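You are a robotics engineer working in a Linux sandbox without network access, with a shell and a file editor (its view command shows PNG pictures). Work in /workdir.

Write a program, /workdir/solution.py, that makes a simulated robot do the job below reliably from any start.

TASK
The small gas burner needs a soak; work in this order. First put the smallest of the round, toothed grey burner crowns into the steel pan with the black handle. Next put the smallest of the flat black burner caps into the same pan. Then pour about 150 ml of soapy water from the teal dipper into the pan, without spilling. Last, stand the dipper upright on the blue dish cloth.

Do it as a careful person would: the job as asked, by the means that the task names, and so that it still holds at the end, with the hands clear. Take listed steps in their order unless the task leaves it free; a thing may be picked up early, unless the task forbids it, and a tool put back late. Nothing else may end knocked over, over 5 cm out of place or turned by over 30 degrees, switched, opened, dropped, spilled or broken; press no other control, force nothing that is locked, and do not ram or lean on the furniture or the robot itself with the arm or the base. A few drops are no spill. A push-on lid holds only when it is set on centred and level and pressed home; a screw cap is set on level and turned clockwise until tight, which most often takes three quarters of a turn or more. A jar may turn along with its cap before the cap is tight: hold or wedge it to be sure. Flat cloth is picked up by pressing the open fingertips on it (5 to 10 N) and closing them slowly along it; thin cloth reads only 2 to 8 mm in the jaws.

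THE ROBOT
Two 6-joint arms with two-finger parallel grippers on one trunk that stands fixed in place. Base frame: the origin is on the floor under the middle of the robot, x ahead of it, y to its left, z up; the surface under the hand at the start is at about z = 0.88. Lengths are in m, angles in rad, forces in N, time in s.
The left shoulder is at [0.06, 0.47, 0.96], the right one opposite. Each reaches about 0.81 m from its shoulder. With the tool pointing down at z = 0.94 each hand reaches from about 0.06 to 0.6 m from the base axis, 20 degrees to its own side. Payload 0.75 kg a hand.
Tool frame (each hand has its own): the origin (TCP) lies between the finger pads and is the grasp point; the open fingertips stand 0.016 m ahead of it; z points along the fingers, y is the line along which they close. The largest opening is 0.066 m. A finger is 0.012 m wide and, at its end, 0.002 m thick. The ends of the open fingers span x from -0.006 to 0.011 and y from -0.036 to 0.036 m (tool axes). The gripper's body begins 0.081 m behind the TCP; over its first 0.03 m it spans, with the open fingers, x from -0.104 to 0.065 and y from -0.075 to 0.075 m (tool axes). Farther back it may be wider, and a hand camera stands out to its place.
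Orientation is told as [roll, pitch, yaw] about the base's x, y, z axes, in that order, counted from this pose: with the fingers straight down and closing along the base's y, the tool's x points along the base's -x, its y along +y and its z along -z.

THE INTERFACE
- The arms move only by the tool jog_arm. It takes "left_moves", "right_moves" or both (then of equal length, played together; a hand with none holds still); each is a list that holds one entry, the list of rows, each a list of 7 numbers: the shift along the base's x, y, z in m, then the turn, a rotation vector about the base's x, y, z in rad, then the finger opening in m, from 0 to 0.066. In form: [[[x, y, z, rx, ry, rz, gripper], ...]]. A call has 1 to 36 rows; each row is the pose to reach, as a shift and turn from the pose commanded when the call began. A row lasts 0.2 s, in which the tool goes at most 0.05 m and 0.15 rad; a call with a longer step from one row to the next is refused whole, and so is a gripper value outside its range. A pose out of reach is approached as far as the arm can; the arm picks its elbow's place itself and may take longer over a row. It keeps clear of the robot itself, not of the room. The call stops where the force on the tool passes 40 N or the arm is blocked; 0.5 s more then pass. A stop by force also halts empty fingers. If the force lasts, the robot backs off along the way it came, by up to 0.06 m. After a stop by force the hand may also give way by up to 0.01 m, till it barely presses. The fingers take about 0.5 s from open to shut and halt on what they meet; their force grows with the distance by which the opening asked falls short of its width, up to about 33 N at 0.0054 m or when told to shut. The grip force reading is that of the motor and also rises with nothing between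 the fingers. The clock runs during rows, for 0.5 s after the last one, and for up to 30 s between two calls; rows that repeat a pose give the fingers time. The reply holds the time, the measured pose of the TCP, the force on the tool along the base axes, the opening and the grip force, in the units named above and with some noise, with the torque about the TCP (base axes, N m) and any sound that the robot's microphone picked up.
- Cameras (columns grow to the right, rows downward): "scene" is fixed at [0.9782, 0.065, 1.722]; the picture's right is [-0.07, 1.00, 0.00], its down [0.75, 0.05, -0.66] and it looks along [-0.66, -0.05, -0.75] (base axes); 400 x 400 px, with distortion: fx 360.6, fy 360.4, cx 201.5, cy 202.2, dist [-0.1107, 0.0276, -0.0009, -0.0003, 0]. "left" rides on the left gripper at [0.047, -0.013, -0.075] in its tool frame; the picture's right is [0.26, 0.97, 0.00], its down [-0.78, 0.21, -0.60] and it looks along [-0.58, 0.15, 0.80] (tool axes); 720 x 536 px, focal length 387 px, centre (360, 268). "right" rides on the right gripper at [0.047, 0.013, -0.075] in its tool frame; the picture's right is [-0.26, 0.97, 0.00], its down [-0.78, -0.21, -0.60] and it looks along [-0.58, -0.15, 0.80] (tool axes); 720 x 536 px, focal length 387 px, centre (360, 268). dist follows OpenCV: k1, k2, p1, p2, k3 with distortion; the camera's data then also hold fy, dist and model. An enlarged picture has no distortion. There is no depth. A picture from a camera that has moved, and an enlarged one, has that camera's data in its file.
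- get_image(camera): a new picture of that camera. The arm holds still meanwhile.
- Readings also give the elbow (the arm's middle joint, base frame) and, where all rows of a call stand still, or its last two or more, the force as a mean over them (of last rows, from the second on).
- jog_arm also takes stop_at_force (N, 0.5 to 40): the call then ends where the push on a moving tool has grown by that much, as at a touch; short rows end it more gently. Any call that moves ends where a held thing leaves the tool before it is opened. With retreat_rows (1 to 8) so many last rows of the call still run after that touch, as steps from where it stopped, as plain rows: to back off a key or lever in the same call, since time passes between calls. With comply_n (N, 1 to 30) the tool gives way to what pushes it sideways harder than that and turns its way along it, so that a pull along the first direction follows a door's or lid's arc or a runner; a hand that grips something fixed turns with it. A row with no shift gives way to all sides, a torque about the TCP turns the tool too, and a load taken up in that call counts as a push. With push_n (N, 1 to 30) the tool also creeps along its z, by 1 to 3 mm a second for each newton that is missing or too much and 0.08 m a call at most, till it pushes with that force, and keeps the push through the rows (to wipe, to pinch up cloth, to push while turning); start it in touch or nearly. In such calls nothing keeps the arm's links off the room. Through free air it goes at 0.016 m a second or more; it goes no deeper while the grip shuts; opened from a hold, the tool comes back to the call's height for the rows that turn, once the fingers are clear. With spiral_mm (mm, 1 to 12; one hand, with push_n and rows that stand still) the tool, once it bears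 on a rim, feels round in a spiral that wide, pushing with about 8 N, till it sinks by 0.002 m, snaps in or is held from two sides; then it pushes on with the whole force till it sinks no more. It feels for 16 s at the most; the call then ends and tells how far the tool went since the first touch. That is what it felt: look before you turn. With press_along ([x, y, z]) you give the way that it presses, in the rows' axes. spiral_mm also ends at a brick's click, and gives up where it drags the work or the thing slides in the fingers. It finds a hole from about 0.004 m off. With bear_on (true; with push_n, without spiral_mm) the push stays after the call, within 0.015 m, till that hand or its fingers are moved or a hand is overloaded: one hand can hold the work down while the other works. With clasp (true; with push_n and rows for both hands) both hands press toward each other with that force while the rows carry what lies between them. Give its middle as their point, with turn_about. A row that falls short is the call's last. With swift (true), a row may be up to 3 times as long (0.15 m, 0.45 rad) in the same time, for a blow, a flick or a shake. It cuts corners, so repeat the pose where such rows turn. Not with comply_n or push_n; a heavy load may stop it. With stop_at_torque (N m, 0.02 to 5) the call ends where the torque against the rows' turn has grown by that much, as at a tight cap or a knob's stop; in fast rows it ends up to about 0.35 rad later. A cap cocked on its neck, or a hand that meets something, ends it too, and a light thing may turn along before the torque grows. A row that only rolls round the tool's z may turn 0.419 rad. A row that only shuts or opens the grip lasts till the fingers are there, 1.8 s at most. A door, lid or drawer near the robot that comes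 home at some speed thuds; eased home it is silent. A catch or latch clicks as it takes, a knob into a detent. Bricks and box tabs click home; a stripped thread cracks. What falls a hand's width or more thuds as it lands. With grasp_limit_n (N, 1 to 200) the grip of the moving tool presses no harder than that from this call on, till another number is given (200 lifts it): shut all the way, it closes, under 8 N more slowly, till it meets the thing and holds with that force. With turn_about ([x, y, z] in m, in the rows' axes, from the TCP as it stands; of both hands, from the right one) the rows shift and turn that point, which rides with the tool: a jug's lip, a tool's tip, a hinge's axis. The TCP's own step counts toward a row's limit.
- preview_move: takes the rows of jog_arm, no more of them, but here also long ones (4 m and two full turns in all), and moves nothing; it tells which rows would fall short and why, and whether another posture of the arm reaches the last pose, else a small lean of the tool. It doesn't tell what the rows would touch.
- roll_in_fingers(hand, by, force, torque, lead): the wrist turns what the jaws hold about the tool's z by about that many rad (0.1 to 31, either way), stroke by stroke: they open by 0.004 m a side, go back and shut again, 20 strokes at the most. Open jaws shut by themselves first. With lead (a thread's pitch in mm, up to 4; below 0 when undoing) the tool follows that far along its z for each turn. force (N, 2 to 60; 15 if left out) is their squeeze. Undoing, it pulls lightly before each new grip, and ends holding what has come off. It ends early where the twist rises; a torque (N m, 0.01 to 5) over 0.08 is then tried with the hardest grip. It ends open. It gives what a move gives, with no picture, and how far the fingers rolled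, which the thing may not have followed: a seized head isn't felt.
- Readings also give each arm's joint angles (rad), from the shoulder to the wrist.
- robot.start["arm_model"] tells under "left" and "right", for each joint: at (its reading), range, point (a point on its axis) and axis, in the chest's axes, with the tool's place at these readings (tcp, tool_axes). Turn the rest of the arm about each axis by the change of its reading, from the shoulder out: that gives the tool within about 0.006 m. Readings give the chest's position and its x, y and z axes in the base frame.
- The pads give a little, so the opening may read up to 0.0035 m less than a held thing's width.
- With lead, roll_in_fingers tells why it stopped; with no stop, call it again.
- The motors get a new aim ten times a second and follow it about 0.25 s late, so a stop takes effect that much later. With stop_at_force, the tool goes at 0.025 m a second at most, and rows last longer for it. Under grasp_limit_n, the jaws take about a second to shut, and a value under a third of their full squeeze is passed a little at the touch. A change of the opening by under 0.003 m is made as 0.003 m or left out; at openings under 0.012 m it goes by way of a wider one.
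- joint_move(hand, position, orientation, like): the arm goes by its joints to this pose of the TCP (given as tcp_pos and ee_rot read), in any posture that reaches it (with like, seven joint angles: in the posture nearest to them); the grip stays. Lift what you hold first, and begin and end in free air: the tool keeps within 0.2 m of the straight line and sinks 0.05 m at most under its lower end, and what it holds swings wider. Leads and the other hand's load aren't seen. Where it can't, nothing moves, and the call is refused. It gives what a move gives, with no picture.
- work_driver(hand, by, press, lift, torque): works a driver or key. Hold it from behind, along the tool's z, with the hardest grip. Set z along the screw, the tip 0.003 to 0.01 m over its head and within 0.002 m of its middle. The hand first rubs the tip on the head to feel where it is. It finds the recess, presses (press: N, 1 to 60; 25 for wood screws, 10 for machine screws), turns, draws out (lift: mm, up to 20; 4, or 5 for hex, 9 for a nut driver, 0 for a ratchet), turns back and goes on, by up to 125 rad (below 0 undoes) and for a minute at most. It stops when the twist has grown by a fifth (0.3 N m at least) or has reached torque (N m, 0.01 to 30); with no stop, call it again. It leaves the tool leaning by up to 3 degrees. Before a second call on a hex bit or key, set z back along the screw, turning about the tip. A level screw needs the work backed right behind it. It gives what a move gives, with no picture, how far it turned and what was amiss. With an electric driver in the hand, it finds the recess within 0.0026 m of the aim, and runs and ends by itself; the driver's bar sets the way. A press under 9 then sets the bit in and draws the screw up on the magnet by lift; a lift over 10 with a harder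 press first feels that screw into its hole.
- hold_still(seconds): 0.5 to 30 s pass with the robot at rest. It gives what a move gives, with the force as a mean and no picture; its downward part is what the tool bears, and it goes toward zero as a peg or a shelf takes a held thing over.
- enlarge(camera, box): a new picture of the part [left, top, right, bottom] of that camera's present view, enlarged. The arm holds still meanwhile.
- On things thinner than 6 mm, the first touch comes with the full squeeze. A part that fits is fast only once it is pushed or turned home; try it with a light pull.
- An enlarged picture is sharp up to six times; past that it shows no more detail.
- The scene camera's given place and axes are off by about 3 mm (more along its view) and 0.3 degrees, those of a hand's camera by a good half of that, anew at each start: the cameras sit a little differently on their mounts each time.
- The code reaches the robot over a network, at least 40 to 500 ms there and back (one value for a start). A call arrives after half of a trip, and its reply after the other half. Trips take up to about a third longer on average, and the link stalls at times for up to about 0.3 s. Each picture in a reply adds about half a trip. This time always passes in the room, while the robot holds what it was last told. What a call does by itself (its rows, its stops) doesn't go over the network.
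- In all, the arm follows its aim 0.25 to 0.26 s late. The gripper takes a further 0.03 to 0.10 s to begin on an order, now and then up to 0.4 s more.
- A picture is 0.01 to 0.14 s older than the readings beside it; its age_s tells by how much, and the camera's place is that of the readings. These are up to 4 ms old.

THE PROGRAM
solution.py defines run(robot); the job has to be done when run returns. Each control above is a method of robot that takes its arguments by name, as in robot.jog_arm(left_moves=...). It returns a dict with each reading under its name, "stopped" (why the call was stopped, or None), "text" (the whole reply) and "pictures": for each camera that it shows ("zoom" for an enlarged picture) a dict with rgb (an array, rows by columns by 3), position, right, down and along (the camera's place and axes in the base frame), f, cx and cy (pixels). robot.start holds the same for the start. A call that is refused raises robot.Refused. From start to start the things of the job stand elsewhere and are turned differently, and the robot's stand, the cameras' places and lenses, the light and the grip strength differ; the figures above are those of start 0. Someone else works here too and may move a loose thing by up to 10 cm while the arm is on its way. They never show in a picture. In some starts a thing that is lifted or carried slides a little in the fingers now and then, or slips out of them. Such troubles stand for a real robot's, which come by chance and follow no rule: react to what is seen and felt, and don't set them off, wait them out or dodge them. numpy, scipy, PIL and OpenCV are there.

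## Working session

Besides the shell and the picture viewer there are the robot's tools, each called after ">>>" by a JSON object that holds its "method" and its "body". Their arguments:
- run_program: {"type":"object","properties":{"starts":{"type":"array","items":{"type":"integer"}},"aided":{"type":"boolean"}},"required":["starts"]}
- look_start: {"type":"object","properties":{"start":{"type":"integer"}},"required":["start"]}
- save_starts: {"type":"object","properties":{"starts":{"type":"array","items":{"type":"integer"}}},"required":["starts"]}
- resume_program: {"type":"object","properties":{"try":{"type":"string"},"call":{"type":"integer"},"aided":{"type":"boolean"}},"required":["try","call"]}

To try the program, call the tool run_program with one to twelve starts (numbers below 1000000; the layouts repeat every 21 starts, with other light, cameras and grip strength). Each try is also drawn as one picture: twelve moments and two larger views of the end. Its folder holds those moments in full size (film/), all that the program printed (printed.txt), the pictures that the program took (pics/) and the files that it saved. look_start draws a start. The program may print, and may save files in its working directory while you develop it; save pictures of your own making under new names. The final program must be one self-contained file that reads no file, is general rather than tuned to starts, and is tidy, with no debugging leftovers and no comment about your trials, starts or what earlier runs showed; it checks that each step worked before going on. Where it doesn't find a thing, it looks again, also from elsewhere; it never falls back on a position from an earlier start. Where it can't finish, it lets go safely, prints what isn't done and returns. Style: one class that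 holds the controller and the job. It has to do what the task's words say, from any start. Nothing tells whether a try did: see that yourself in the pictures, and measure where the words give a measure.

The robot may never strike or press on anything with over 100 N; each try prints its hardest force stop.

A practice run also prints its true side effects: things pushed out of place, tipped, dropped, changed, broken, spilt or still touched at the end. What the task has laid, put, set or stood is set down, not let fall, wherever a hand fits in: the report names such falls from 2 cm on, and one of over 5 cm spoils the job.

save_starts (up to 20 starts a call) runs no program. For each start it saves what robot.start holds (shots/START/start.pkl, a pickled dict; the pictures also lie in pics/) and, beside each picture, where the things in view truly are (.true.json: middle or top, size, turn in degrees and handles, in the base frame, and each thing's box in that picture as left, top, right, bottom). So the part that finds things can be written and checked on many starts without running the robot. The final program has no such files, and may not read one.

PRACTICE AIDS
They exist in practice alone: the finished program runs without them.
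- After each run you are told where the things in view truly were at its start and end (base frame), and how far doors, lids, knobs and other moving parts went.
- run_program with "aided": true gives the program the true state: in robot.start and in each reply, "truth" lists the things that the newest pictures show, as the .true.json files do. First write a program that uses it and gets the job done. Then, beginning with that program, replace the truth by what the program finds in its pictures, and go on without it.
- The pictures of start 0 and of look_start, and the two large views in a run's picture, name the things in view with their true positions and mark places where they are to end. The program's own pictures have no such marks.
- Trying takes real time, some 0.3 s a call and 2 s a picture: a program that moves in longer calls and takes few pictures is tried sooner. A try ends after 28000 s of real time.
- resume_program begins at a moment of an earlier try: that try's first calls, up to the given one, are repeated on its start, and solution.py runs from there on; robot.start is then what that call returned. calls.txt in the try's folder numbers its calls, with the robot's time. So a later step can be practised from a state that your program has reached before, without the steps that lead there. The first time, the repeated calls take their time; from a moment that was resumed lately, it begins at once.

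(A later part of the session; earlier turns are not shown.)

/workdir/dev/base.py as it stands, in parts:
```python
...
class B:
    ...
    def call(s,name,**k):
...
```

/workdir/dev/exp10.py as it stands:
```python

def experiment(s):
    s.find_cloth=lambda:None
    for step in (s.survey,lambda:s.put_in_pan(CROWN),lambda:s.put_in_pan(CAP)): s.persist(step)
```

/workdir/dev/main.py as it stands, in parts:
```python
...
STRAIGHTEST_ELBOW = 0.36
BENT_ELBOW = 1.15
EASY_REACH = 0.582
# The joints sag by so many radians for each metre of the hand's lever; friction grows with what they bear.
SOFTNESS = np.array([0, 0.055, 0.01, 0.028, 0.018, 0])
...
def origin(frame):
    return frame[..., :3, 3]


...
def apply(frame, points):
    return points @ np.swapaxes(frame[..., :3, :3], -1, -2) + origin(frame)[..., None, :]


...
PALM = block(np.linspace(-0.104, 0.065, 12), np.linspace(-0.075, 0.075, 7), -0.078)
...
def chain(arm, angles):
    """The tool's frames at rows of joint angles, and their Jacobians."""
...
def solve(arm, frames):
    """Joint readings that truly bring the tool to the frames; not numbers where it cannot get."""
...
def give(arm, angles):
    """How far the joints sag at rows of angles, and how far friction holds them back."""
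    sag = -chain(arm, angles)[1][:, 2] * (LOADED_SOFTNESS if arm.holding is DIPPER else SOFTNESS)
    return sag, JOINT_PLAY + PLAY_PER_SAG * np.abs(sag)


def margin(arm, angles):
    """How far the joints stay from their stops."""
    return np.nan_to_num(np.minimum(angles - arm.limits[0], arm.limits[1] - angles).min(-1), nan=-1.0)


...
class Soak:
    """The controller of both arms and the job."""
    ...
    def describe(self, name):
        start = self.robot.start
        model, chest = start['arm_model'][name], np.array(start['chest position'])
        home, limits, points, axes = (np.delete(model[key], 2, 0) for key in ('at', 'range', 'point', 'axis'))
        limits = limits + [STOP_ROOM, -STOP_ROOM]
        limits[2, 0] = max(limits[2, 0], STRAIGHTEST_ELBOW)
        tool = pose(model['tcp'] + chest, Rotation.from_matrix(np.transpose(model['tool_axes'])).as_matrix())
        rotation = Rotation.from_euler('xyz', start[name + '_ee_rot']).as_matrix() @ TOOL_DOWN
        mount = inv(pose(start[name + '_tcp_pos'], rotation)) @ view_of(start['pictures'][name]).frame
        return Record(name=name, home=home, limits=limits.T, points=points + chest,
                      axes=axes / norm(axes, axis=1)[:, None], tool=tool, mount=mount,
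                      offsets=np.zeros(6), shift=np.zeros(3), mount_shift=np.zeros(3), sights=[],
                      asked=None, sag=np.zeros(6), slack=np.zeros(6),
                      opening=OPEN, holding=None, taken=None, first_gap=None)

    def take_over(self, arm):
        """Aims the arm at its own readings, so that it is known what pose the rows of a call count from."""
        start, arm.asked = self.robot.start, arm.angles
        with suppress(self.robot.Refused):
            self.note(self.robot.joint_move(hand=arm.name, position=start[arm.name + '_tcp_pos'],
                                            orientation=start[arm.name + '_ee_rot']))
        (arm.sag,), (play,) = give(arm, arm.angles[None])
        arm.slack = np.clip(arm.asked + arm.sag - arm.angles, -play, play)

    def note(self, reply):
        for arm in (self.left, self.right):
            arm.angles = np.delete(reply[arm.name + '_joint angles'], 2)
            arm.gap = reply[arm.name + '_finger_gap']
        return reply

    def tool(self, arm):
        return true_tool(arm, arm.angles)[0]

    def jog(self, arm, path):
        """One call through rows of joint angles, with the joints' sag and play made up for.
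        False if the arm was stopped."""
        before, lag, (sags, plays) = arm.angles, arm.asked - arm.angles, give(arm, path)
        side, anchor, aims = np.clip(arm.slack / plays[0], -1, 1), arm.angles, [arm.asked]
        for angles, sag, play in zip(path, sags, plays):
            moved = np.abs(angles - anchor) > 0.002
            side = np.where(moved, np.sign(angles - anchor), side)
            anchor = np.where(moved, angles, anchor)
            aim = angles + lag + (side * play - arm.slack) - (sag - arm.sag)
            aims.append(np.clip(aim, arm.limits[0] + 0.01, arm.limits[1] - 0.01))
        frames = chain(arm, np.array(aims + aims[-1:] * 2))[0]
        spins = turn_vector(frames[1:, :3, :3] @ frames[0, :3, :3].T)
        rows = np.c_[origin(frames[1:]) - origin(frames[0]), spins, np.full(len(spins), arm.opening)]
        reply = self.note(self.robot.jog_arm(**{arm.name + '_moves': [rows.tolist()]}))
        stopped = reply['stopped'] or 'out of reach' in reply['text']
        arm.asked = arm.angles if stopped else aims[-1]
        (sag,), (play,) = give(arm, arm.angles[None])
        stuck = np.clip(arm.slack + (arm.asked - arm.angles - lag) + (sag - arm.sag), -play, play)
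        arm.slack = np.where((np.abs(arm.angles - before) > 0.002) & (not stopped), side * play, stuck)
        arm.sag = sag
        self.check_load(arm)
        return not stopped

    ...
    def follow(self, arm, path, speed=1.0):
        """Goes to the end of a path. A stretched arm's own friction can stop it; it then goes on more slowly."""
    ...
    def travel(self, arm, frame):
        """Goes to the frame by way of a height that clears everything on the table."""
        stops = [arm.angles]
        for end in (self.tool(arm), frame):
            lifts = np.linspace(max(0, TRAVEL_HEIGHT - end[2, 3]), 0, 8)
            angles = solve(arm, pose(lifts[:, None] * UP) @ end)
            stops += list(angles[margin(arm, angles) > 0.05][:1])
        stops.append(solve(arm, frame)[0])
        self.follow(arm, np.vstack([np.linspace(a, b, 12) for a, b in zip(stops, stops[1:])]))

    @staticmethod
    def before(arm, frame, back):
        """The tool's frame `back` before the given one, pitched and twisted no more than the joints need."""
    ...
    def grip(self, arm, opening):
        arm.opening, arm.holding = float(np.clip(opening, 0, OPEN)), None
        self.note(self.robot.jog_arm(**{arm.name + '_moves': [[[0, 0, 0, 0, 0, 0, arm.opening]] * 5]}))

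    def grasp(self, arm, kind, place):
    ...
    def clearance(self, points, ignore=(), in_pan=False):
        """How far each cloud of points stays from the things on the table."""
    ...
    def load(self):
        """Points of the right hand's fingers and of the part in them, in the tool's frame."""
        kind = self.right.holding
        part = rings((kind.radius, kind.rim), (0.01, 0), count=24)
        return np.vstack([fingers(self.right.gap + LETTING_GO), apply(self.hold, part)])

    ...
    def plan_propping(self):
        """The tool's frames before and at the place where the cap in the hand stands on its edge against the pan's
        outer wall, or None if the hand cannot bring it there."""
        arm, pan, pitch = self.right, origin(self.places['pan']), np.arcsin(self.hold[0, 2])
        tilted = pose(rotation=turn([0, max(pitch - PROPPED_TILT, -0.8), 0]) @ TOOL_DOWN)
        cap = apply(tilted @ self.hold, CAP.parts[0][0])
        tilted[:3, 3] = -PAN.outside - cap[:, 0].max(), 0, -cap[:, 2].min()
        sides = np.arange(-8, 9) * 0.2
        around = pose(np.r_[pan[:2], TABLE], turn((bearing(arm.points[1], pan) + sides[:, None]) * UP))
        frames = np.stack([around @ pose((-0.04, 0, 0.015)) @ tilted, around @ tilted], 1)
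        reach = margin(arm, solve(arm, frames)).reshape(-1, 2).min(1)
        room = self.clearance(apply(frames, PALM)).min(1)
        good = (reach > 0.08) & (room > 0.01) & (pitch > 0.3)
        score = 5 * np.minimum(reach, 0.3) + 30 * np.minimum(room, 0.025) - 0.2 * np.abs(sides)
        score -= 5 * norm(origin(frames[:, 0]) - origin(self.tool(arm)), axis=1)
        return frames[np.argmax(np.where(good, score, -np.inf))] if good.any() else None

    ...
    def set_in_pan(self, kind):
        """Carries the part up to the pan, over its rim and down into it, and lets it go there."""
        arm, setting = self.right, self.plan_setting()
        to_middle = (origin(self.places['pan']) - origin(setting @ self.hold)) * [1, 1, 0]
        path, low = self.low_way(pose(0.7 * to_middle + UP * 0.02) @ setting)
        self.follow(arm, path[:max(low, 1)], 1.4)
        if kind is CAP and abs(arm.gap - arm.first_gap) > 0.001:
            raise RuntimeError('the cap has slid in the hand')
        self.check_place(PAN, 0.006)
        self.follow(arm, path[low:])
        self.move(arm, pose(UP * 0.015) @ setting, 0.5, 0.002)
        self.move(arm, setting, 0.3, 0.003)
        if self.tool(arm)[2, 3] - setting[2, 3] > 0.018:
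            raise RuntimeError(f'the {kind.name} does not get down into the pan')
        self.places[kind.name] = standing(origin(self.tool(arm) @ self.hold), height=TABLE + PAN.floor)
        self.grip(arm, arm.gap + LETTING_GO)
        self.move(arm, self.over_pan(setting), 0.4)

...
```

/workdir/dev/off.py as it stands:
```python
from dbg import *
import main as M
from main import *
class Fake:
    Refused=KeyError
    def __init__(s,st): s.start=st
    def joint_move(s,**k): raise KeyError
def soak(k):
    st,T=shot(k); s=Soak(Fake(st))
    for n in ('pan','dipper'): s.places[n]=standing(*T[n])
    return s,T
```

```bash
cd /workdir/dev; python - <<'EOF'
import pickle,numpy as np
np.set_printoptions(suppress=True,linewidth=200)
L=pickle.load(open('/workdir/runs/055_start235/log.pkl','rb'))
for n in range(186,193):
    name,k,o=L[n]
    if 'right_tcp_pos' in o: print(n,name,o['right_tcp_pos'],o['right_force'],o['right_joint angles'],o.get('stopped'), o['time_s'])
print(np.round(np.array(L[188][1]['right_moves'][0]),3))
print(L[188][2]['text'][:1500])
J={j[0]:j for j in pickle.load(open('/workdir/runs/055_start235/jogs.pkl','rb'))}
j=J[188]; print(j[3],j[4]); print(np.round(j[6],3)); print(j[7],j[8])
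EOF
```

```text
186 jog_arm [0.3662, -0.1445, 0.9405] [1.9, 4.0, -6.3] [0.726, 0.038, 0.0, 2.115, 0.602, 0.365, -2.032] None 438.8
188 jog_arm [0.418, -0.0199, 0.9229] [7.0, 5.4, 10.4] [0.937, 0.703, 0.0, 0.974, -0.119, 1.278, -2.34] None 445.2
189 jog_arm [0.4482, -0.0292, 0.9203] [-11.3, -13.8, -1.4] [0.922, 0.764, 0.0, 0.885, -0.222, 1.312, -2.255] None 447.6
190 jog_arm [0.4538, -0.0301, 0.9286] [-4.8, -4.4, -7.8] [0.915, 0.764, 0.0, 0.86, -0.227, 1.325, -2.25] None 449.1
191 jog_arm [0.4516, -0.0335, 0.9219] [17.6, 24.2, 0.6] [0.915, 0.754, 0.0, 0.899, -0.229, 1.304, -2.25] None 450.7
192 jog_arm [0.4518, -0.0314, 0.9133] [3.2, 5.5, 6.0] [0.916, 0.75, 0.0, 0.935, -0.234, 1.255, -2.232] None 452.6
[[-0.     0.     0.002  0.    -0.002  0.006  0.   ]
 [-0.001  0.001  0.008  0.001 -0.009  0.023  0.   ]
 [-0.002  0.002  0.018  0.001 -0.02   0.051  0.   ]
 [-0.003  0.004  0.031  0.005 -0.018  0.061  0.   ]
 [-0.003  0.016  0.026 -0.027  0.001  0.121  0.   ]
 [-0.003  0.028  0.032 -0.046 -0.01   0.186  0.   ]
 [-0.002  0.04   0.041 -0.068 -0.02   0.255  0.   ]
 [-0.001  0.052  0.044 -0.096 -0.032  0.326  0.   ]
 [-0.001  0.064  0.051 -0.13  -0.045  0.401  0.   ]
 [ 0.001  0.075  0.05  -0.171 -0.059  0.474  0.   ]
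 [ 0.003  0.085  0.049 -0.219 -0.075  0.547  0.   ]
 [ 0.006  0.094  0.047 -0.272 -0.092  0.617  0.   ]
 [ 0.009  0.102  0.046 -0.332 -0.109  0.682  0.   ]
 [ 0.014  0.109  0.044 -0.395 -0.127  0.742  0.   ]
 [ 0.018  0.114  0.04  -0.462 -0.145  0.793  0.   ]
 [ 0.024  0.118  0.029 -0.531 -0.16   0.833  0.   ]
 [ 0.03   0.121  0.02  -0.599 -0.175  0.865  0.   ]
 [ 0.035  0.124  0.013 -0.664 -0.188  0.889  0.   ]
 [ 0.04   0.125  0.003 -0.724 -0.199  0.905  0.   ]
 [ 0.045  0.126 -0.005 -0.777 -0.207  0.914  0.   ]
 [ 0.048  0.127 -0.015 -0.8   -0.213  0.909  0.   ]
 [ 0.046  0.125 -0.028 -0.806 -0.201  0.91   0.   ]
 [ 0.046  0.124 -0.034 -0.806 -0.2    0.907  0.   ]
 [ 0.046  0.124 -0.036 -0.806 -0.199  0.907  0.   ]
 [ 0.046  0.124 -0.036 -0.806 -0.199  0.907  0.   ]
 [ 0.046  0.124 -0.036 -0.806 -0.199  0.907  0.   ]]
time_s: 445.2
left_tcp_pos: [0.2561, 0.4695, 1.1305]
left_ee_rot: [0.004, -0.012, 0.0]
left_force: [0.0, -0.2, -0.1]
left_mean force: [0.01, 0.14, 0.13]
left_torque: [-0.02, 0.0, -0.03]
left_finger_gap: 0.0661
left_grip_force: 0.0
left_joint angles: [0.007, -0.515, 0.0, 1.815, -0.005, 1.827, 0.003]
left_elbow: [-0.036, 0.4709, 1.2499]
right_tcp_pos: [0.418, -0.0199, 0.9229]
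right_ee_rot: [-0.051, 0.211, -2.988]
right_force: [7.0, 5.4, 10.4]
right_mean force: [7.01, 6.05, 9.94]
right_torque: [-0.01, 0.52, -0.06]
right_finger_gap: 0.0525
right_grip_force: 32.3
right_joint angles: [0.937, 0.703, 0.0, 0.974, -0.119, 1.278, -2.34]
right_elbow: [0.202, -0.2769, 1.15]
right joints allow a turn about the tool's z of: [5.411, -0.698]
chest position: [-0.0001, 0.0001, 0.9599]
chest axes: [[1.0, 0.0, 0.0], [0.0, 1.0, 0.0], [0.0, 0.0, 1.0]]
[ 0.726  0.038  2.115  0.602  0.365 -2.032] [ 0.71822931  0.0109237   2.14050872  0.73943858  0.32814518 -2.16553687]
[[ 0.725  0.034  2.112  0.599  0.372 -2.034]
 [ 0.722  0.024  2.103  0.589  0.393 -2.038]
 [ 0.717  0.007  2.088  0.574  0.426 -2.046]
 [ 0.718 -0.01   2.062  0.53   0.465 -2.004]
 [ 0.727  0.006  2.003  0.497  0.523 -2.005]
 [ 0.737  0.033  1.941  0.472  0.578 -2.02 ]
 [ 0.748  0.06   1.866  0.437  0.648 -2.03 ]
 [ 0.761  0.098  1.794  0.408  0.708 -2.055]
 [ 0.775  0.137  1.709  0.369  0.783 -2.072]
 [ 0.789  0.184  1.632  0.332  0.844 -2.098]
 [ 0.804  0.234  1.55   0.289  0.908 -2.122]
 [ 0.82   0.284  1.464  0.239  0.976 -2.143]
 [ 0.836  0.336  1.375  0.186  1.046 -2.162]
 [ 0.853  0.389  1.285  0.129  1.116 -2.179]
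 [ 0.869  0.441  1.198  0.07   1.18  -2.196]
 [ 0.884  0.494  1.137  0.01   1.218 -2.211]
 [ 0.899  0.544  1.074 -0.049  1.258 -2.221]
 [ 0.913  0.589  1.016 -0.107  1.296 -2.229]
 [ 0.926  0.63   0.973 -0.16   1.321 -2.231]
 [ 0.937  0.666  0.938 -0.208  1.34  -2.231]
 [ 0.942  0.684  0.936 -0.232  1.334 -2.226]
 [ 0.942  0.688  0.962 -0.234  1.305 -2.218]
 [ 0.942  0.69   0.979 -0.235  1.287 -2.214]
 [ 0.942  0.69   0.985 -0.236  1.281 -2.212]]
[ 0.937  0.703  0.974 -0.119  1.278 -2.34 ] [ 0.9391636   0.69144719  1.02291985 -0.10043621  1.23901333 -2.3403824 ]
```

```bash
cd /workdir/dev; python - <<'EOF'
import pickle,numpy as np,glob
np.set_printoptions(suppress=True,linewidth=200,precision=3)
for j in pickle.load(open('/workdir/runs/055_start235/jogs.pkl','rb')):
    if j[1]=='right' and j[0]>165: print(j[0],j[2],'q',j[7],'lag',j[8]-j[7],'miss',j[7]-j[6][-1],'minq5',np.abs(j[6][:,4]).min().round(2), len(j[6]))
for d in sorted(glob.glob('/workdir/runs/05[345]_*')):
    J=pickle.load(open(d+'/jogs.pkl','rb')) if glob.glob(d+'/jogs.pkl') else []
    if J: print(d[-12:],'max lag4',max(abs((j[8]-j[7])[3]) for j in J if j[1]=='right').round(3),'min q5',min(j[6][:,4].min() for j in J if j[1]=='right').round(2))
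EOF
```

```text
167 None q [0.576 0.248 1.854 0.595 0.97  1.58 ] lag [ 0.002  0.008  0.009 -0.002 -0.01  -0.   ] miss [0.001 0.    0.003 0.002 0.001 0.005] minq5 0.97 2
168 None q [0.576 0.248 1.852 0.592 0.965 1.571] lag [ 0.001  0.008 -0.004 -0.006 -0.006 -0.002] miss [ 0.001  0.     0.001 -0.001 -0.004 -0.004] minq5 0.97 2
169 None q [0.578 0.269 1.873 0.604 0.929 1.546] lag [-0.002  0.014  0.007  0.007 -0.006 -0.007] miss [ 0.003 -0.006  0.002 -0.008 -0.     0.005] minq5 0.93 4
171 cap q [0.572 0.223 1.855 0.588 0.986 1.585] lag [-0.004 -0.021 -0.008 -0.01   0.004  0.005] miss [-0.002  0.003  0.003  0.003 -0.005 -0.001] minq5 0.94 4
172 cap q [0.564 0.223 1.82  0.578 1.038 0.099] lag [ 0.004 -0.033  0.016 -0.008 -0.03   0.001] miss [-0.008  0.011 -0.024 -0.002  0.034 -0.002] minq5 0.97 23
173 cap q [ 0.719  0.061  2.128  0.67   0.358 -0.899] lag [ 0.006 -0.032  0.03   0.059 -0.049 -0.051] miss [ 0.003 -0.003 -0.002 -0.064  0.012  0.052] minq5 0.35 23
175 cap q [ 0.744  0.175  2.028  0.7    0.328 -0.899] lag [ 0.009 -0.003  0.018  0.068 -0.052 -0.058] miss [-0.003  0.003 -0.    -0.009  0.003  0.007] minq5 0.33 7
176 cap q [ 0.75   0.168  2.026  0.693  0.325 -0.887] lag [ 0.006 -0.033  0.021  0.084 -0.052 -0.078] miss [ 0.003 -0.004 -0.002 -0.016 -0.     0.019] minq5 0.33 2
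177 cap q [ 0.747  0.175  2.03   0.709  0.325 -0.908] lag [ 0.    -0.001  0.032  0.084 -0.052 -0.076] miss [ 0.     0.003  0.002 -0.    -0.    -0.002] minq5 0.33 2
178 cap q [ 0.75   0.195  2.007  0.712  0.321 -0.904] lag [ 0.009  0.003  0.013  0.068 -0.051 -0.059] miss [-0.004 -0.004  0.006  0.012 -0.001 -0.012] minq5 0.32 3
179 cap q [ 0.754  0.201  1.998  0.705  0.319 -0.895] lag [ 0.009  0.     0.017  0.063 -0.048 -0.056] miss [ 0.     0.002 -0.003  0.005 -0.003 -0.003] minq5 0.32 2
180 cap q [ 0.754  0.201  1.997  0.702  0.321 -0.899] lag [ 0.008 -0.001  0.034  0.061 -0.041 -0.049] miss [ 0.     0.002 -0.004  0.002 -0.001 -0.007] minq5 0.32 2
182 None q [ 0.763  0.227  1.983  0.698  0.316 -0.878] lag [ 0.006  0.     0.018  0.07  -0.052 -0.063] miss [ 0.003  0.     0.003 -0.006  0.003  0.015] minq5 0.31 3
183 None q [ 0.761  0.229  1.977  0.696  0.314 -0.887] lag [ 0.    -0.002  0.021  0.078 -0.053 -0.075] miss [ 0.001  0.002 -0.003 -0.008  0.001  0.006] minq5 0.31 2
185 cap q [ 0.717  0.061  2.133  0.726  0.347 -0.941] lag [ 0.001 -0.031  0.034  0.075 -0.044 -0.068] miss [ 0.001 -0.003  0.003 -0.008  0.001  0.01 ] minq5 0.31 6
186 cap q [ 0.726  0.038  2.115  0.602  0.365 -2.032] lag [-0.008 -0.027  0.026  0.137 -0.037 -0.134] miss [ 0.009 -0.004 -0.004 -0.066 -0.008  0.066] minq5 0.36 16
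188 cap q [ 0.937  0.703  0.974 -0.119  1.278 -2.34 ] lag [ 0.002 -0.012  0.049  0.019 -0.039 -0.   ] miss [-0.005  0.013 -0.011  0.117 -0.003 -0.128] minq5 0.37 24
189 cap q [ 0.922  0.764  0.885 -0.222  1.312 -2.255] lag [-0.01  -0.021  0.035  0.012 -0.035  0.006] miss [ 0.007  0.009  0.002  0.006  0.002 -0.006] minq5 1.28 6
190 cap q [ 0.915  0.764  0.86  -0.227  1.325 -2.25 ] lag [-0.01  -0.068  0.058  0.011 -0.05   0.007] miss [ 0.     0.009 -0.023  0.001  0.015 -0.001] minq5 1.31 2
191 cap q [ 0.915  0.754  0.899 -0.229  1.304 -2.25 ] lag [-0.011 -0.067  0.054  0.012 -0.05   0.009] miss [ 0.    -0.001  0.016 -0.001 -0.006 -0.001] minq5 1.31 2
192 cap q [ 0.916  0.75   0.935 -0.234  1.255 -2.232] lag [-0.012 -0.016  0.039  0.015 -0.038  0.003] miss [ 0.001 -0.012  0.015 -0.003 -0.012  0.006] minq5 1.27 4
194 None q [ 0.913  0.625  0.841 -0.218  1.482 -2.288] lag [-0.009 -0.073  0.056  0.017 -0.043  0.002] miss [-0.005  0.021 -0.029  0.004  0.011 -0.005] minq5 1.26 16
196 None q [ 0.89   0.579  0.698 -0.106  1.702 -1.251] lag [-0.006 -0.094  0.114  0.009 -0.083  0.019] miss [-0.003  0.023 -0.043  0.013  0.031 -0.011] minq5 1.49 23
197 None q [0.86  0.349 1.072 0.024 1.569 0.023] lag [ 0.004 -0.064  0.06  -0.013 -0.049  0.02 ] miss [-0.01  -0.027  0.054  0.023 -0.033 -0.001] minq5 1.6 23
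054_start228 max lag4 0.01 min q5 0.77
054_start237 max lag4 0.011 min q5 0.84
054_start243 max lag4 0.084 min q5 0.93
054_start247 max lag4 0.055 min q5 0.76
/054_start58 max lag4 0.02 min q5 0.34
/054_start62 max lag4 0.015 min q5 0.7
055_start109 max lag4 0.013 min q5 0.52
055_start200 max lag4 0.028 min q5 0.87
055_start204 max lag4 0.02 min q5 0.53
055_start207 max lag4 0.012 min q5 0.77
055_start208 max lag4 0.013 min q5 1.02
055_start215 max lag4 0.009 min q5 0.5
055_start216 max lag4 0.009 min q5 0.83
055_start219 max lag4 0.013 min q5 0.88
055_start233 max lag4 0.076 min q5 0.54
055_start234 max lag4 0.008 min q5 0.5
055_start235 max lag4 0.137 min q5 0.31
055_start241 max lag4 0.021 min q5 0.29
```

```bash
cd /workdir/dev; grep -h '>>' ../runs/054_start243/trace.txt | cut -c1-200 | grep -v 'stops so far' | head; python - <<'EOF'
import pickle,numpy as np,glob
np.set_printoptions(suppress=True,linewidth=200,precision=3)
for j in pickle.load(open('/workdir/runs/054_start243/jogs.pkl','rb')):
    if j[1]=='right': print(j[0],j[2],'q',j[7],'lag',j[8]-j[7],'miss',j[7]-j[6][-1],'minq5',np.abs(j[6][:,4]).min().round(2), len(j[6]))
EOF
```

```text
   >> 63 None ["right hand out of reach, approached as far as the arm can: row 1 (row 1: the arm can't take that pose from this posture; short by 0.0 m and 0.052 rad)"]
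4 None q [-0.005 -0.489  1.806  0.002  1.833 -0.009] lag [ 0.003 -0.023  0.001 -0.002 -0.004  0.005] miss [-0.005  0.005  0.002  0.002  0.001 -0.008] minq5 1.83 19
18 None q [ 0.314 -0.136  1.703 -0.003  1.368  0.01 ] lag [ 0.006 -0.    -0.013  0.001 -0.002  0.   ] miss [ 0.001 -0.006  0.001 -0.003 -0.002  0.011] minq5 1.37 12
20 None q [ 0.244 -0.147  1.95   0.044  0.929 -1.192] lag [ 0.    -0.001  0.001  0.001 -0.005 -0.005] miss [ 0.001 -0.    -0.002  0.004  0.002 -0.   ] minq5 0.93 23
22 None q [ 0.325 -0.021  1.634  0.017  1.264 -0.058] lag [ 0.002 -0.003 -0.014  0.002  0.001  0.001] miss [ 0.003  0.002  0.002 -0.005  0.001 -0.   ] minq5 0.94 22
23 None q [0.408 0.134 1.452 0.003 1.436 1.187] lag [ 0.001 -0.    -0.003 -0.001 -0.001  0.003] miss [ 0.001 -0.004  0.002  0.003 -0.004 -0.003] minq5 1.26 22
25 None q [ 0.817  0.206  1.293  0.009  1.484 -0.007] lag [ 0.003 -0.004 -0.012  0.002  0.003 -0.002] miss [-0.001  0.003 -0.003  0.     0.002 -0.   ] minq5 1.44 29
30 None q [ 0.553 -0.611  2.101  0.007  1.494 -0.002] lag [-0.012 -0.021 -0.001  0.006  0.002 -0.008] miss [ 0.007  0.     0.002 -0.004  0.     0.006] minq5 1.49 16
32 None q [ 0.543 -0.047  1.843  0.026  1.587  0.021] lag [-0.001 -0.005 -0.002  0.     0.002 -0.001] miss [-0.011  0.004  0.002  0.006 -0.005 -0.001] minq5 1.5 11
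33 None q [ 0.557 -0.049  1.843  0.016  1.592  0.023] lag [ 0.    -0.033 -0.004  0.001  0.008 -0.002] miss [ 0.003  0.002  0.002 -0.004  0.     0.001] minq5 1.59 2
35 None q [ 0.559 -0.014  1.96   0.016  1.435  0.026] lag [-0.003 -0.001  0.001  0.008 -0.004 -0.004] miss [ 0.003 -0.006 -0.002 -0.004  0.006  0.001] minq5 1.43 7
37 None q [ 0.555 -0.002  1.614  0.021  1.763  0.026] lag [ 0.001  0.003 -0.017  0.003  0.008 -0.004] miss [-0.004 -0.005  0.005  0.005 -0.006  0.   ] minq5 1.44 13
38 None q [ 0.009 -0.478  1.805  0.016  1.81  -0.005] lag [-0.002 -0.02  -0.003 -0.     0.002 -0.002] miss [-0.002  0.004 -0.002 -0.     0.006 -0.007] minq5 1.77 12
42 None q [ 0.251 -0.614  2.101  0.014  1.489  0.005] lag [ 0.005 -0.018 -0.004  0.002 -0.003 -0.002] miss [-0.002 -0.002  0.001 -0.001 -0.002  0.006] minq5 1.49 6
44 None q [ 0.258 -0.054  1.843  0.021  1.585 -0.021] lag [-0.     0.001 -0.     0.002  0.    -0.003] miss [ 0.005  0.001 -0.003  0.003 -0.002 -0.004] minq5 1.5 11
45 None q [ 0.251 -0.051  1.847  0.016  1.588 -0.01 ] lag [-0.004 -0.002 -0.001  0.001  0.006 -0.004] miss [-0.002  0.004  0.001 -0.002  0.001  0.007] minq5 1.59 2
47 None q [ 0.257 -0.009  1.958  0.021  1.431 -0.014] lag [ 0.002 -0.003  0.005  0.003 -0.003 -0.009] miss [-0.001  0.001 -0.006  0.002  0.003 -0.001] minq5 1.43 7
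49 None q [ 0.262  0.031  2.019  0.016  1.332 -0.009] lag [-0.002  0.     0.     0.001 -0.    -0.004] miss [ 0.003 -0.003  0.005 -0.002 -0.003  0.   ] minq5 1.34 5
51 None q [ 0.258  0.04   2.025  0.016  1.318 -0.009] lag [-0.005 -0.    -0.001  0.002  0.003 -0.003] miss [-0.001  0.     0.002 -0.001 -0.003 -0.001] minq5 1.32 2
52 None q [ 0.258  0.082  2.068  0.016  1.232 -0.009] lag [-0.004  0.003 -0.002  0.002  0.002 -0.002] miss [-0.001 -0.004  0.    -0.001  0.001 -0.001] minq5 1.23 6
54 crown q [ 0.257  0.051  2.025  0.014  1.319 -0.009] lag [-0.003 -0.034 -0.012  0.004  0.005 -0.002] miss [ 0.002  0.012 -0.002 -0.     0.003  0.   ] minq5 1.25 4
55 crown q [0.255 0.038 2.009 0.017 1.347 1.702] lag [-0.001 -0.033 -0.009  0.001  0.001  0.004] miss [-0.002 -0.001 -0.003  0.003  0.003 -0.006] minq5 1.33 22
56 crown q [0.55  0.297 1.597 0.042 1.271 2.85 ] lag [ 0.003 -0.005 -0.015  0.001  0.01  -0.002] miss [-0.    -0.006  0.006  0.003 -0.009  0.006] minq5 1.26 22
58 crown q [0.798 0.536 1.25  0.063 1.206 2.84 ] lag [ 0.004 -0.009  0.004 -0.001 -0.008 -0.005] miss [-0.     0.    -0.008  0.002  0.011 -0.003] minq5 1.2 15
59 crown q [0.798 0.538 1.276 0.063 1.169 2.838] lag [ 0.004 -0.007 -0.004 -0.003  0.005  0.005] miss [-0.    -0.002  0.008  0.002 -0.012 -0.004] minq5 1.18 2
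60 crown q [0.799 0.539 1.292 0.063 1.145 2.838] lag [ 0.003  0.007 -0.    -0.004 -0.001  0.007] miss [ 0.001 -0.014 -0.004  0.001  0.006 -0.002] minq5 1.14 4
61 crown q [0.799 0.541 1.293 0.061 1.138 2.847] lag [ 0.003  0.02   0.003 -0.003  0.    -0.   ] miss [ 0.001 -0.012 -0.003 -0.001 -0.001  0.007] minq5 1.14 3
62 crown q [0.799 0.55  1.295 0.063 1.134 2.843] lag [ 0.002  0.023  0.004 -0.005  0.006 -0.008] miss [ 0.001 -0.003 -0.001  0.001 -0.005  0.003] minq5 1.14 3
64 None q [0.798 0.372 1.321 0.061 1.283 2.848] lag [ 0.001  0.003 -0.096 -0.007  0.098 -0.001] miss [ 0.001 -0.013  0.087  0.002 -0.087 -0.002] minq5 1.14 16
66 None q [0.78  0.333 1.114 0.099 1.587 1.522] lag [ 0.028 -0.032 -0.025 -0.065  0.017  0.015] miss [-0.024  0.036 -0.056  0.06   0.076 -0.022] minq5 1.29 28
67 None q [ 0.831  0.257  1.203 -0.033  1.587  0.014] lag [ 0.008 -0.083  0.06  -0.015 -0.079 -0.011] miss [ 0.02   0.053 -0.085 -0.05   0.095  0.026] minq5 1.49 28
73 None q [ 0.311 -0.051  1.618  0.019  1.417 -0.024] lag [ 0.005 -0.07   0.047 -0.011 -0.071  0.002] miss [-0.002 -0.007  0.012  0.    -0.007 -0.013] minq5 1.42 14
75 None q [0.122 0.55  1.079 0.468 1.785 0.969] lag [ 0.018 -0.065  0.006 -0.055 -0.021 -0.002] miss [-0.013 -0.012  0.042  0.042 -0.048  0.004] minq5 1.42 26
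76 None q [0.138 0.557 1.028 0.419 1.841 0.963] lag [ 0.02  -0.027  0.004 -0.048 -0.023 -0.001] miss [ 0.003 -0.005 -0.009 -0.007  0.008 -0.002] minq5 1.8 3
77 None q [0.134 0.56  1.037 0.424 1.831 0.963] lag [ 0.015 -0.025  0.016 -0.042 -0.026  0.001] miss [-0.001 -0.002 -0.    -0.002 -0.002 -0.002] minq5 1.83 2
79 None q [0.131 0.579 1.175 0.417 1.693 0.902] lag [ 0.02  -0.027  0.019 -0.052 -0.03   0.002] miss [-0.005  0.001 -0.002  0.005  0.004 -0.002] minq5 1.69 7
81 None q [0.14  0.613 1.255 0.401 1.587 0.855] lag [ 0.021 -0.025  0.016 -0.045 -0.031  0.009] miss [ 0.004 -0.001  0.003 -0.007  0.001 -0.007] minq5 1.59 6
83 None q [0.136 0.621 1.258 0.408 1.576 0.857] lag [ 0.018 -0.026  0.014 -0.042 -0.031  0.017] miss [-0.001  0.001  0.001  0.001 -0.    -0.002] minq5 1.58 2
84 None q [0.134 0.63  1.272 0.412 1.552 0.85 ] lag [ 0.021 -0.018  0.022 -0.047 -0.045  0.004] miss [-0.003 -0.008 -0.008  0.005  0.014  0.007] minq5 1.54 4
86 cap q [0.133 0.623 1.236 0.408 1.602 0.873] lag [ 0.022 -0.07   0.006 -0.043 -0.028  0.013] miss [ 0.002  0.023 -0.002 -0.008 -0.007 -0.005] minq5 1.56 4
87 cap q [ 0.162  0.62   1.157  0.344  1.684 -0.651] lag [-0.007 -0.082  0.06   0.022 -0.072 -0.03 ] miss [ 0.029  0.011 -0.053 -0.065  0.045  0.037] minq5 1.6 23
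88 cap q [ 0.311  0.354  1.688  0.733  1.114 -1.817] lag [-0.018 -0.042  0.026  0.082 -0.005 -0.07 ] miss [ 0.016 -0.04   0.046 -0.058 -0.074  0.04 ] minq5 1.19 23
90 cap q [ 0.365  0.41   1.651  0.815  1.117 -1.829] lag [-0.016 -0.001  0.008  0.08   0.006 -0.07 ] miss [-0.002 -0.009  0.005  0.002 -0.005  0.   ] minq5 1.11 7
91 cap q [ 0.365  0.421  1.642  0.815  1.124 -1.831] lag [-0.014 -0.003  0.012  0.073  0.003 -0.069] miss [-0.002  0.002 -0.004  0.002  0.002 -0.002] minq5 1.12 2
92 cap q [ 0.386  0.426  1.642  0.822  1.103 -1.815] lag [-0.015 -0.002  0.026  0.073  0.    -0.07 ] miss [ 0.001 -0.    -0.002  0.004 -0.003  0.007] minq5 1.11 3
93 cap q [ 0.386  0.426  1.644  0.822  1.107 -1.826] lag [-0.016 -0.002  0.027  0.064  0.005 -0.072] miss [ 0.001 -0.    -0.     0.004  0.001 -0.004] minq5 1.1 2
95 None q [ 0.408  0.442  1.653  0.817  1.08  -1.819] lag [-0.013 -0.002  0.023  0.08  -0.005 -0.069] miss [-0.002 -0.     0.003 -0.013  0.005  0.003] minq5 1.08 4
96 None q [ 0.414  0.443  1.646  0.826  1.072 -1.817] lag [-0.017 -0.002  0.015  0.084 -0.002 -0.079] miss [ 0.004  0.001 -0.004 -0.004 -0.003  0.005] minq5 1.08 2
98 cap q [ 0.295  0.401  1.648  0.799  1.187 -1.862] lag [-0.022 -0.041  0.011  0.068  0.005 -0.07 ] miss [ 0.     0.007  0.006  0.008 -0.001 -0.005] minq5 1.08 7
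99 cap q [0.262 0.396 1.609 0.867 1.274 0.061] lag [ 0.011 -0.048  0.039 -0.006 -0.071  0.008] miss [-0.033  0.007 -0.028  0.074  0.07  -0.072] minq5 1.19 25
100 cap q [0.302 0.361 1.738 0.845 1.073 2.082] lag [ 0.009 -0.017 -0.059 -0.057  0.061  0.053] miss [ 0.007 -0.031  0.098  0.05  -0.126 -0.045] minq5 1.17 25
102 cap q [0.71  0.457 1.421 0.342 1.031 2.126] lag [ 0.018  0.02  -0.056 -0.049  0.061  0.035] miss [-0.01  -0.007  0.009 -0.005 -0.008  0.012] minq5 1.04 17
103 cap q [0.757 0.517 1.347 0.339 1.038 2.161] lag [ 0.017  0.021 -0.076 -0.056  0.074  0.038] miss [ 0.002 -0.002  0.008  0.003 -0.007  0.003] minq5 1.03 5
104 cap q [0.757 0.532 1.367 0.347 1.005 2.135] lag [ 0.015  0.024 -0.066 -0.055  0.069  0.04 ] miss [ 0.002 -0.002  0.002  0.003 -0.001 -0.008] minq5 1.01 4
106 None q [0.752 0.356 1.316 0.295 1.223 2.231] lag [ 0.011 -0.009 -0.082 -0.042  0.081  0.031] miss [ 0.001 -0.     0.004 -0.016 -0.004  0.014] minq5 1.01 16
108 None q [0.77  0.319 1.164 0.182 1.515 1.225] lag [ 0.028 -0.05  -0.002 -0.065 -0.007  0.011] miss [-0.012  0.045 -0.061  0.023  0.081  0.007] minq5 1.24 23
109 None q [ 0.834  0.215  1.26  -0.03   1.553  0.003] lag [ 0.011 -0.08   0.06  -0.021 -0.078 -0.004] miss [ 0.017  0.033 -0.061 -0.045  0.07   0.015] minq5 1.43 23
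```

```bash
cd /workdir/dev; ls ../runs/04[5-9]_* ../runs/05[0-3]_* -d | wc -l; ls ../runs/053_start243; grep -H '>>' ../runs/0[45]*/trace.txt | grep -v 'stops so far: [0-9]*, the hardest at [0-9]* N.\]$' | sed 's/..\/runs\///; s/\/trace.txt//; s/  */ /g' | cut -c1-190 | tail -60; head -c 600 ../runs/053_start243/calls.txt
```

```text
74
calls.txt
film
film.png
pics
printed.txt
solution.py
049_start109: >> 83 stopped in row 12 (right hand): the held thing left the tool; the commanded pose is now the measured one ['stopped in row 12 (right hand): the held thing left the tool; t
054_start243: >> 63 None ["right hand out of reach, approached as far as the arm can: row 1 (row 1: the arm can't take that pose from this posture; short by 0.0 m and 0.052 rad)"]
054_start247: >> 75 stopped in row 13 (right hand): the held thing left the tool; the commanded pose is now the measured one ['stopped in row 13 (right hand): the held thing left the tool; t
055_start200: >> 142 stopped in row 10 (right hand): the held thing left the tool; the commanded pose is now the measured one ['stopped in row 10 (right hand): the held thing left the tool; 
055_start233: >> 122 stopped in row 3 (right hand): the held thing left the tool; the commanded pose is now the measured one ['stopped in row 3 (right hand): the held thing left the tool; th
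055_start233: >> 146 stopped in row 6 (right hand): the held thing left the tool; the commanded pose is now the measured one ['stopped in row 6 (right hand): the held thing left the tool; th
055_start235: >> 72 stopped in row 14 (right hand): the held thing left the tool; the commanded pose is now the measured one ['stopped in row 14 (right hand): the held thing left the tool; t
055_start235: >> 105 stopped in row 15 (right hand): the held thing left the tool; the commanded pose is now the measured one ['stopped in row 15 (right hand): the held thing left the tool; 
055_start235: >> 138 stopped in row 6 (right hand): the held thing left the tool; the commanded pose is now the measured one ['stopped in row 6 (right hand): the held thing left the tool; th
1 0.8 s joint_move
2 1.7 s joint_move
3 3.5 s jog_arm
4 8.4 s jog_arm
5 8.5 s get_image
6 8.9 s enlarge
7 9.2 s enlarge
8 9.5 s enlarge
9 9.7 s enlarge
10 10.0 s get_image
11 10.3 s enlarge
12 10.7 s enlarge
13 11.0 s get_image
14 11.4 s enlarge
15 11.6 s get_image
16 11.9 s enlarge
17 12.2 s enlarge
18 12.5 s get_image
19 16.1 s jog_arm
20 16.2 s get_image
21 22.1 s jog_arm
22 22.2 s get_image
23 27.9 s jog_arm
24 33.3 s jog_arm
25 33.5 s get_image
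26 40.6 s jog_arm
27 40.7 s get_image
28 42.7 s jog_arm
29 42.8 s enlarge
30 43.1 s enlarge
31 47.5 s jog_arm
32 47.6 s get_image
33 51.4 s jog_ar
```

```bash
cd /workdir/dev; python - <<'EOF'
import pickle,numpy as np,glob
np.set_printoptions(suppress=True,linewidth=200,precision=3)
L=pickle.load(open('/workdir/runs/054_start243/log.pkl','rb'))
for n in (62,63,64):
    name,k,o=L[n]; print(n,np.round(np.array(k['right_moves'][0])[[0,-1]],4)); print('\n'.join(l for l in o['text'].split('\n') if not l.startswith(('left','chest'))))
print(L[0][2]['arm_model']['right']['range'])
EOF
grep -H '>>' ../runs/0[23]*/trace.txt | grep -v 'stops so far: [0-9]*, the hardest at [0-9]* N.\]$' | grep 'out of reach' | sed 's/..\/runs\///; s/\/trace.txt//; s/  */ /g' | cut -c1-230 | tail -20
```

```text
62 [[-0.    -0.    -0.002 -0.003  0.003  0.002  0.   ]
 [-0.001 -0.002 -0.007 -0.012  0.011  0.011  0.   ]]
time_s: 108.6
right_tcp_pos: [0.4206, -0.0831, 0.9067]
right_ee_rot: [-0.01, 0.171, -2.067]
right_force: [-3.8, -4.3, 15.2]
right_mean force: [-4.97, -5.72, 15.07]
right_torque: [0.05, -0.01, -0.1]
right_finger_gap: 0.0464
right_grip_force: 27.9
right_joint angles: [0.799, 0.55, 0.0, 1.295, 0.063, 1.134, 2.843]
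right_elbow: [0.205, -0.321, 1.185]
right joints allow a turn about the tool's z of: [0.175, -5.76]
63 [[0.    0.    0.    0.    0.    0.    0.052]
 [0.    0.    0.    0.    0.    0.    0.052]]
time_s: 110.5
right_tcp_pos: [0.4207, -0.083, 0.9069]
right_ee_rot: [-0.009, 0.173, -2.067]
right_force: [2.3, 1.8, 1.6]
right_mean force: [2.4, 2.41, 1.56]
right_torque: [-0.19, 0.27, 0.04]
right_finger_gap: 0.0524
right_grip_force: 0.0
right_joint angles: [0.799, 0.55, 0.0, 1.295, 0.063, 1.134, 2.843]
right_elbow: [0.205, -0.321, 1.185]
right hand out of reach, approached as far as the arm can: row 1 (row 1: the arm can't take that pose from this posture; short by 0.0 m and 0.052 rad)
right joints allow a turn about the tool's z of: [0.175, -5.76]
64 [[ 0.     0.     0.02   0.022 -0.021  0.     0.052]
 [-0.019 -0.021  0.119  0.021 -0.021  0.     0.052]]
time_s: 114.8
right_tcp_pos: [0.3974, -0.1071, 0.9848]
right_ee_rot: [-0.011, 0.176, -2.065]
right_force: [0.9, 1.4, -8.9]
right_mean force: [1.02, 1.95, -8.2]
right_torque: [0.3, -0.2, 0.03]
right_finger_gap: 0.0524
right_grip_force: 0.0
right_joint angles: [0.798, 0.372, 0.0, 1.321, 0.061, 1.283, 2.848]
right_elbow: [0.1749, -0.352, 1.218]
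right joints allow a turn about the tool's z of: [0.175, -5.76]
[[-3.05433, 3.05433], [-1.81514, 1.22173], [0.0, 0.0], [0.03491, 3.10669], [-3.05433, 3.05433], [-1.8326, 2.19911], [-3.05433, 3.05433]]
022_start40: >> 93 None ['right hand out of reach, approached as far as the arm can: row 21 (row 21: the arm is stretched; short by 0.009 m and 0.017 rad)']
```

```bash
cd /workdir/dev; cat > lagstat.py <<'EOF'
from off import *
import sys
for d in sorted(sum([glob.glob(f'/workdir/runs/{p}*') for p in sys.argv[1:]],[])):
    try: L=pickle.load(open(d+'/log.pkl','rb')); J=pickle.load(open(d+'/jogs.pkl','rb'))
    except Exception as e: continue
    st=dict(L[0][2]); st['pictures']={c:{**p,'rgb':np.zeros((400,400,3),np.uint8)} for c,p in st['pictures'].items()}
    s=Soak(Fake(st)); out={'left':[],'right':[]}
    for j in J:
        arm=getattr(s,j[1])
        if j[2] is None and chain(arm,j[7][None])[0][0,2,3]>0.99 and len(j[6])>8:
            sag,play=give(arm,j[7][None]); out[j[1]].append(int(1000*np.abs(j[8]+sag[0]-j[7]-j[9]).max()))
    print(d[-12:],'R',out['right'],'L',out['left'])
EOF
python lagstat.py 054 055 052 051 049
```

```text
49_start1007 R [5, 5, 6, 4, 5, 7, 5, 3, 6, 5, 9, 8, 9, 5, 3, 7, 4, 5, 4, 5, 4, 5] L [5, 5, 8, 7, 4, 5, 5, 4, 8, 6]
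049_start106 R [2, 3, 5, 3, 5, 3, 4, 4, 6, 5, 6, 6, 2, 2, 3, 4, 5, 8, 3, 4] L [7, 5, 6, 6, 9, 4, 5, 8, 5, 4, 5, 5, 8, 6]
049_start109 R [6, 7, 4, 8, 5, 3, 5, 4, 17, 6, 3, 10, 3, 66, 68, 116, 68] L [8, 10, 10, 15, 10, 8, 6]
049_start168 R [5, 7, 6, 6, 3, 6, 7, 3, 21, 3, 4, 9, 3, 10, 5, 7, 4, 2, 3, 3, 4] L [2, 6, 3, 4, 8, 6, 7]
049_start212 R [7, 9, 6, 10, 4, 14, 9, 9, 4, 2, 7, 4, 3, 7, 5, 10, 6] L [6, 3, 6, 9, 8, 5, 10, 9, 10, 5, 8, 5, 12]
049_start216 R [4, 4, 4, 5, 1, 4, 5, 9, 9, 8, 4, 6, 6, 17, 5, 7, 13, 6, 6] L [6, 7, 10, 9, 3, 7, 7, 4, 5, 13, 8]
051_start108 R [8] L []
051_start119 R [8] L [10]
051_start134 R [7] L [8]
051_start136 R [2] L [2]
051_start140 R [5] L [6]
051_start150 R [3] L [6]
051_start203 R [7] L [7]
051_start212 R [7] L []
051_start216 R [] L [6]
051_start224 R [2] L [5]
051_start228 R [11] L [4]
051_start234 R [4] L [3]
052_start228 R [5, 7, 6, 4, 6, 7, 7, 4, 13, 7, 3, 8, 14, 20, 4, 2, 6] L [4, 10, 8, 4, 11, 3, 10, 11]
052_start233 R [7, 3, 6, 1, 2, 3, 6, 4, 5, 13, 3, 4, 7, 3, 7, 5, 5] L [3, 8, 4, 8, 9, 4, 6, 8]
052_start234 R [7, 3, 8, 6, 5, 3, 5, 2, 5, 4, 3, 4, 4, 2, 8, 5, 3] L [5, 3, 8, 2, 3, 4, 4, 10, 4]
054_start228 R [5, 5, 8, 4, 6, 2, 5, 3, 14, 23, 8, 6, 8, 12, 16, 9] L [4]
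054_start237 R [5, 6, 5, 13, 5, 8, 5, 9, 15, 10, 3, 4, 4, 14, 7, 3] L [6]
054_start243 R [8, 5, 5, 3, 7, 4, 9, 5, 8, 6, 4, 63, 75, 67, 55, 78, 64, 80] L []
054_start247 R [9, 3, 14, 6, 8, 4, 3, 8, 12, 19, 6, 8, 6, 13, 30, 45, 14, 53, 74, 26, 24, 28, 29, 35, 18, 11, 80, 114, 38] L [7]
/054_start58 R [4, 4, 11, 6, 5, 4, 5, 4, 7, 4, 12, 5, 6, 6, 3, 6] L [5]
/054_start62 R [4, 4, 6, 6, 2, 5, 6, 4, 6, 4, 3, 3, 9, 4, 2] L []
055_start109 R [6, 7, 5, 4, 3, 4, 4, 6, 6, 15, 7, 8, 4, 7, 8, 15] L []
055_start200 R [3, 4, 3, 3, 5, 3, 5, 1, 7, 4, 6, 3, 1, 2, 3, 12, 2, 2, 3, 6, 3, 3, 5, 68, 47, 51, 59, 40, 86, 120, 48, 58, 21, 27, 26, 58] L []
055_start204 R [15, 10, 14, 9, 7, 4, 12, 14, 19, 21, 15, 15, 10, 12, 14, 10] L [6]
055_start207 R [3, 5, 7, 9, 4, 6, 4, 5, 7, 5, 6, 4, 3, 6, 5, 3, 4, 11, 7, 4] L [6]
055_start208 R [4, 5, 9, 9, 4, 4, 8, 8, 4, 14, 8, 8, 5, 5, 18, 11] L [6]
055_start215 R [3, 5, 5, 3, 6, 4, 3, 2, 6, 6, 2, 6, 6, 8, 8, 2] L []
055_start216 R [5, 8, 4, 4, 3, 4, 5, 4, 13, 2, 5, 5, 4, 15, 3, 4, 3, 5, 9] L [6]
055_start219 R [8, 3, 7, 8, 4, 11, 7, 5, 7, 4, 15, 10, 7, 6, 12, 13, 9] L []
055_start233 R [5, 3, 6, 4, 2, 3, 4, 4, 2, 6, 5, 3, 3, 4, 3, 9, 10, 11, 16, 19, 12, 23, 39, 74, 123, 115, 51, 40, 47, 31, 13, 14, 29, 77] L [4]
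055_start234 R [4, 3, 7, 5, 5, 5, 3, 4, 12, 9, 5, 4, 6, 3, 4, 4] L [6]
055_start235 R [5, 5, 5, 2, 4, 13, 5, 3, 4, 8, 6, 7, 5, 11, 32, 32, 36, 52, 107, 33, 17, 39, 11, 29, 31, 29, 58, 117, 25, 21, 42, 45, 15, 36, 62, 116, 82, 39, 33, 43, 25, 12, 65, 111, 57] L []
055_start241 R [8, 4, 5, 7, 6, 6, 6, 4, 10, 4, 4, 3, 6, 12, 6, 8, 7] L [3]
```

```bash
cd /workdir/dev; cp main.py main_055.py; cat > fix32.py <<'EOF'
s=open('main.py').read()
def edit(old,new):
    global s
    assert s.count(old)==1,(s.count(old),old)
    s=s.replace(old,new)
edit("""                      asked=None, sag=np.zeros(6), slack=np.zeros(6),
""","""                      asked=None, adrift=True, sag=np.zeros(6), slack=np.zeros(6),
""")
edit("""        start, arm.asked = self.robot.start, arm.angles
        with suppress(self.robot.Refused):
            self.note(self.robot.joint_move(hand=arm.name, position=start[arm.name + '_tcp_pos'],
                                            orientation=start[arm.name + '_ee_rot']))
""","""        arm.asked, arm.adrift = arm.angles, False
        with suppress(self.robot.Refused):
            self.note(self.robot.joint_move(hand=arm.name, position=arm.position, orientation=arm.orientation,
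                                            like=np.insert(arm.angles, 2, 0).tolist()))
""")
edit("""            arm.gap = reply[arm.name + '_finger_gap']
        return reply
""","""            arm.position, arm.orientation = reply[arm.name + '_tcp_pos'], reply[arm.name + '_ee_rot']
            arm.gap = reply[arm.name + '_finger_gap']

    def play(self, arm, rows):
        \"\"\"Plays rows in one call. False if they fell short, which leaves it in doubt what the arm aims at.\"\"\"
        reply = self.robot.jog_arm(**{arm.name + '_moves': [rows]})
        self.note(reply)
        stopped = bool(reply['stopped']) or 'out of reach' in reply['text']
        arm.adrift |= stopped
        return not stopped
""")
edit("""        reply = self.note(self.robot.jog_arm(**{arm.name + '_moves': [rows.tolist()]}))
        stopped = reply['stopped'] or 'out of reach' in reply['text']
""","""        stopped = not self.play(arm, rows.tolist())
""")
edit("""        self.note(self.robot.jog_arm(**{arm.name + '_moves': [[[0, 0, 0, 0, 0, 0, arm.opening]] * 5]}))
""","""        self.play(arm, [[0, 0, 0, 0, 0, 0, arm.opening]] * 5)
""")
edit("""        self.follow(arm, np.vstack([np.linspace(a, b, 12) for a, b in zip(stops, stops[1:])]))
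""","""        self.follow(arm, np.vstack([np.linspace(a, b, 12) for a, b in zip(stops, stops[1:])]))
        if arm.adrift:
            self.take_over(arm)
""")
edit("""        reach = margin(arm, solve(arm, frames)).reshape(-1, 2).min(1)
        room = self.clearance(apply(frames, PALM)).min(1)
""","""        angles = solve(arm, frames).reshape(-1, 2, 6)
        reach, room = margin(arm, angles).min(1), self.clearance(apply(frames, PALM)).min(1)
""")
edit("""        score -= 5 * norm(origin(frames[:, 0]) - origin(self.tool(arm)), axis=1)
""","""        score += np.minimum(angles[:, 1, 4], BENT_WRIST) - 5 * norm(origin(frames[:, 0] - self.tool(arm)), axis=1)
""")
edit("""BENT_ELBOW = 1.15
""","""BENT_ELBOW = 1.15
BENT_WRIST = 0.7
""")
edit("abs(arm.gap - arm.first_gap) > 0.001:","abs(arm.gap - arm.first_gap) > 0.002:")
open('main.py','w').write(s)
EOF
python fix32.py; grep -n 'self.note(' main.py; awk 'length>120' main.py; echo "trace('take_over')" >> harness.py; cat main.py harness.py exp10.py > ../solution.py; python -c "import ast;ast.parse(open('../solution.py').read())"
```

```text
452:        self.note(robot.start)
482:            self.note(self.robot.joint_move(hand=arm.name, position=arm.position, orientation=arm.orientation,
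496:        self.note(reply)
610:        self.note(self.robot.hold_still(seconds=seconds))
```

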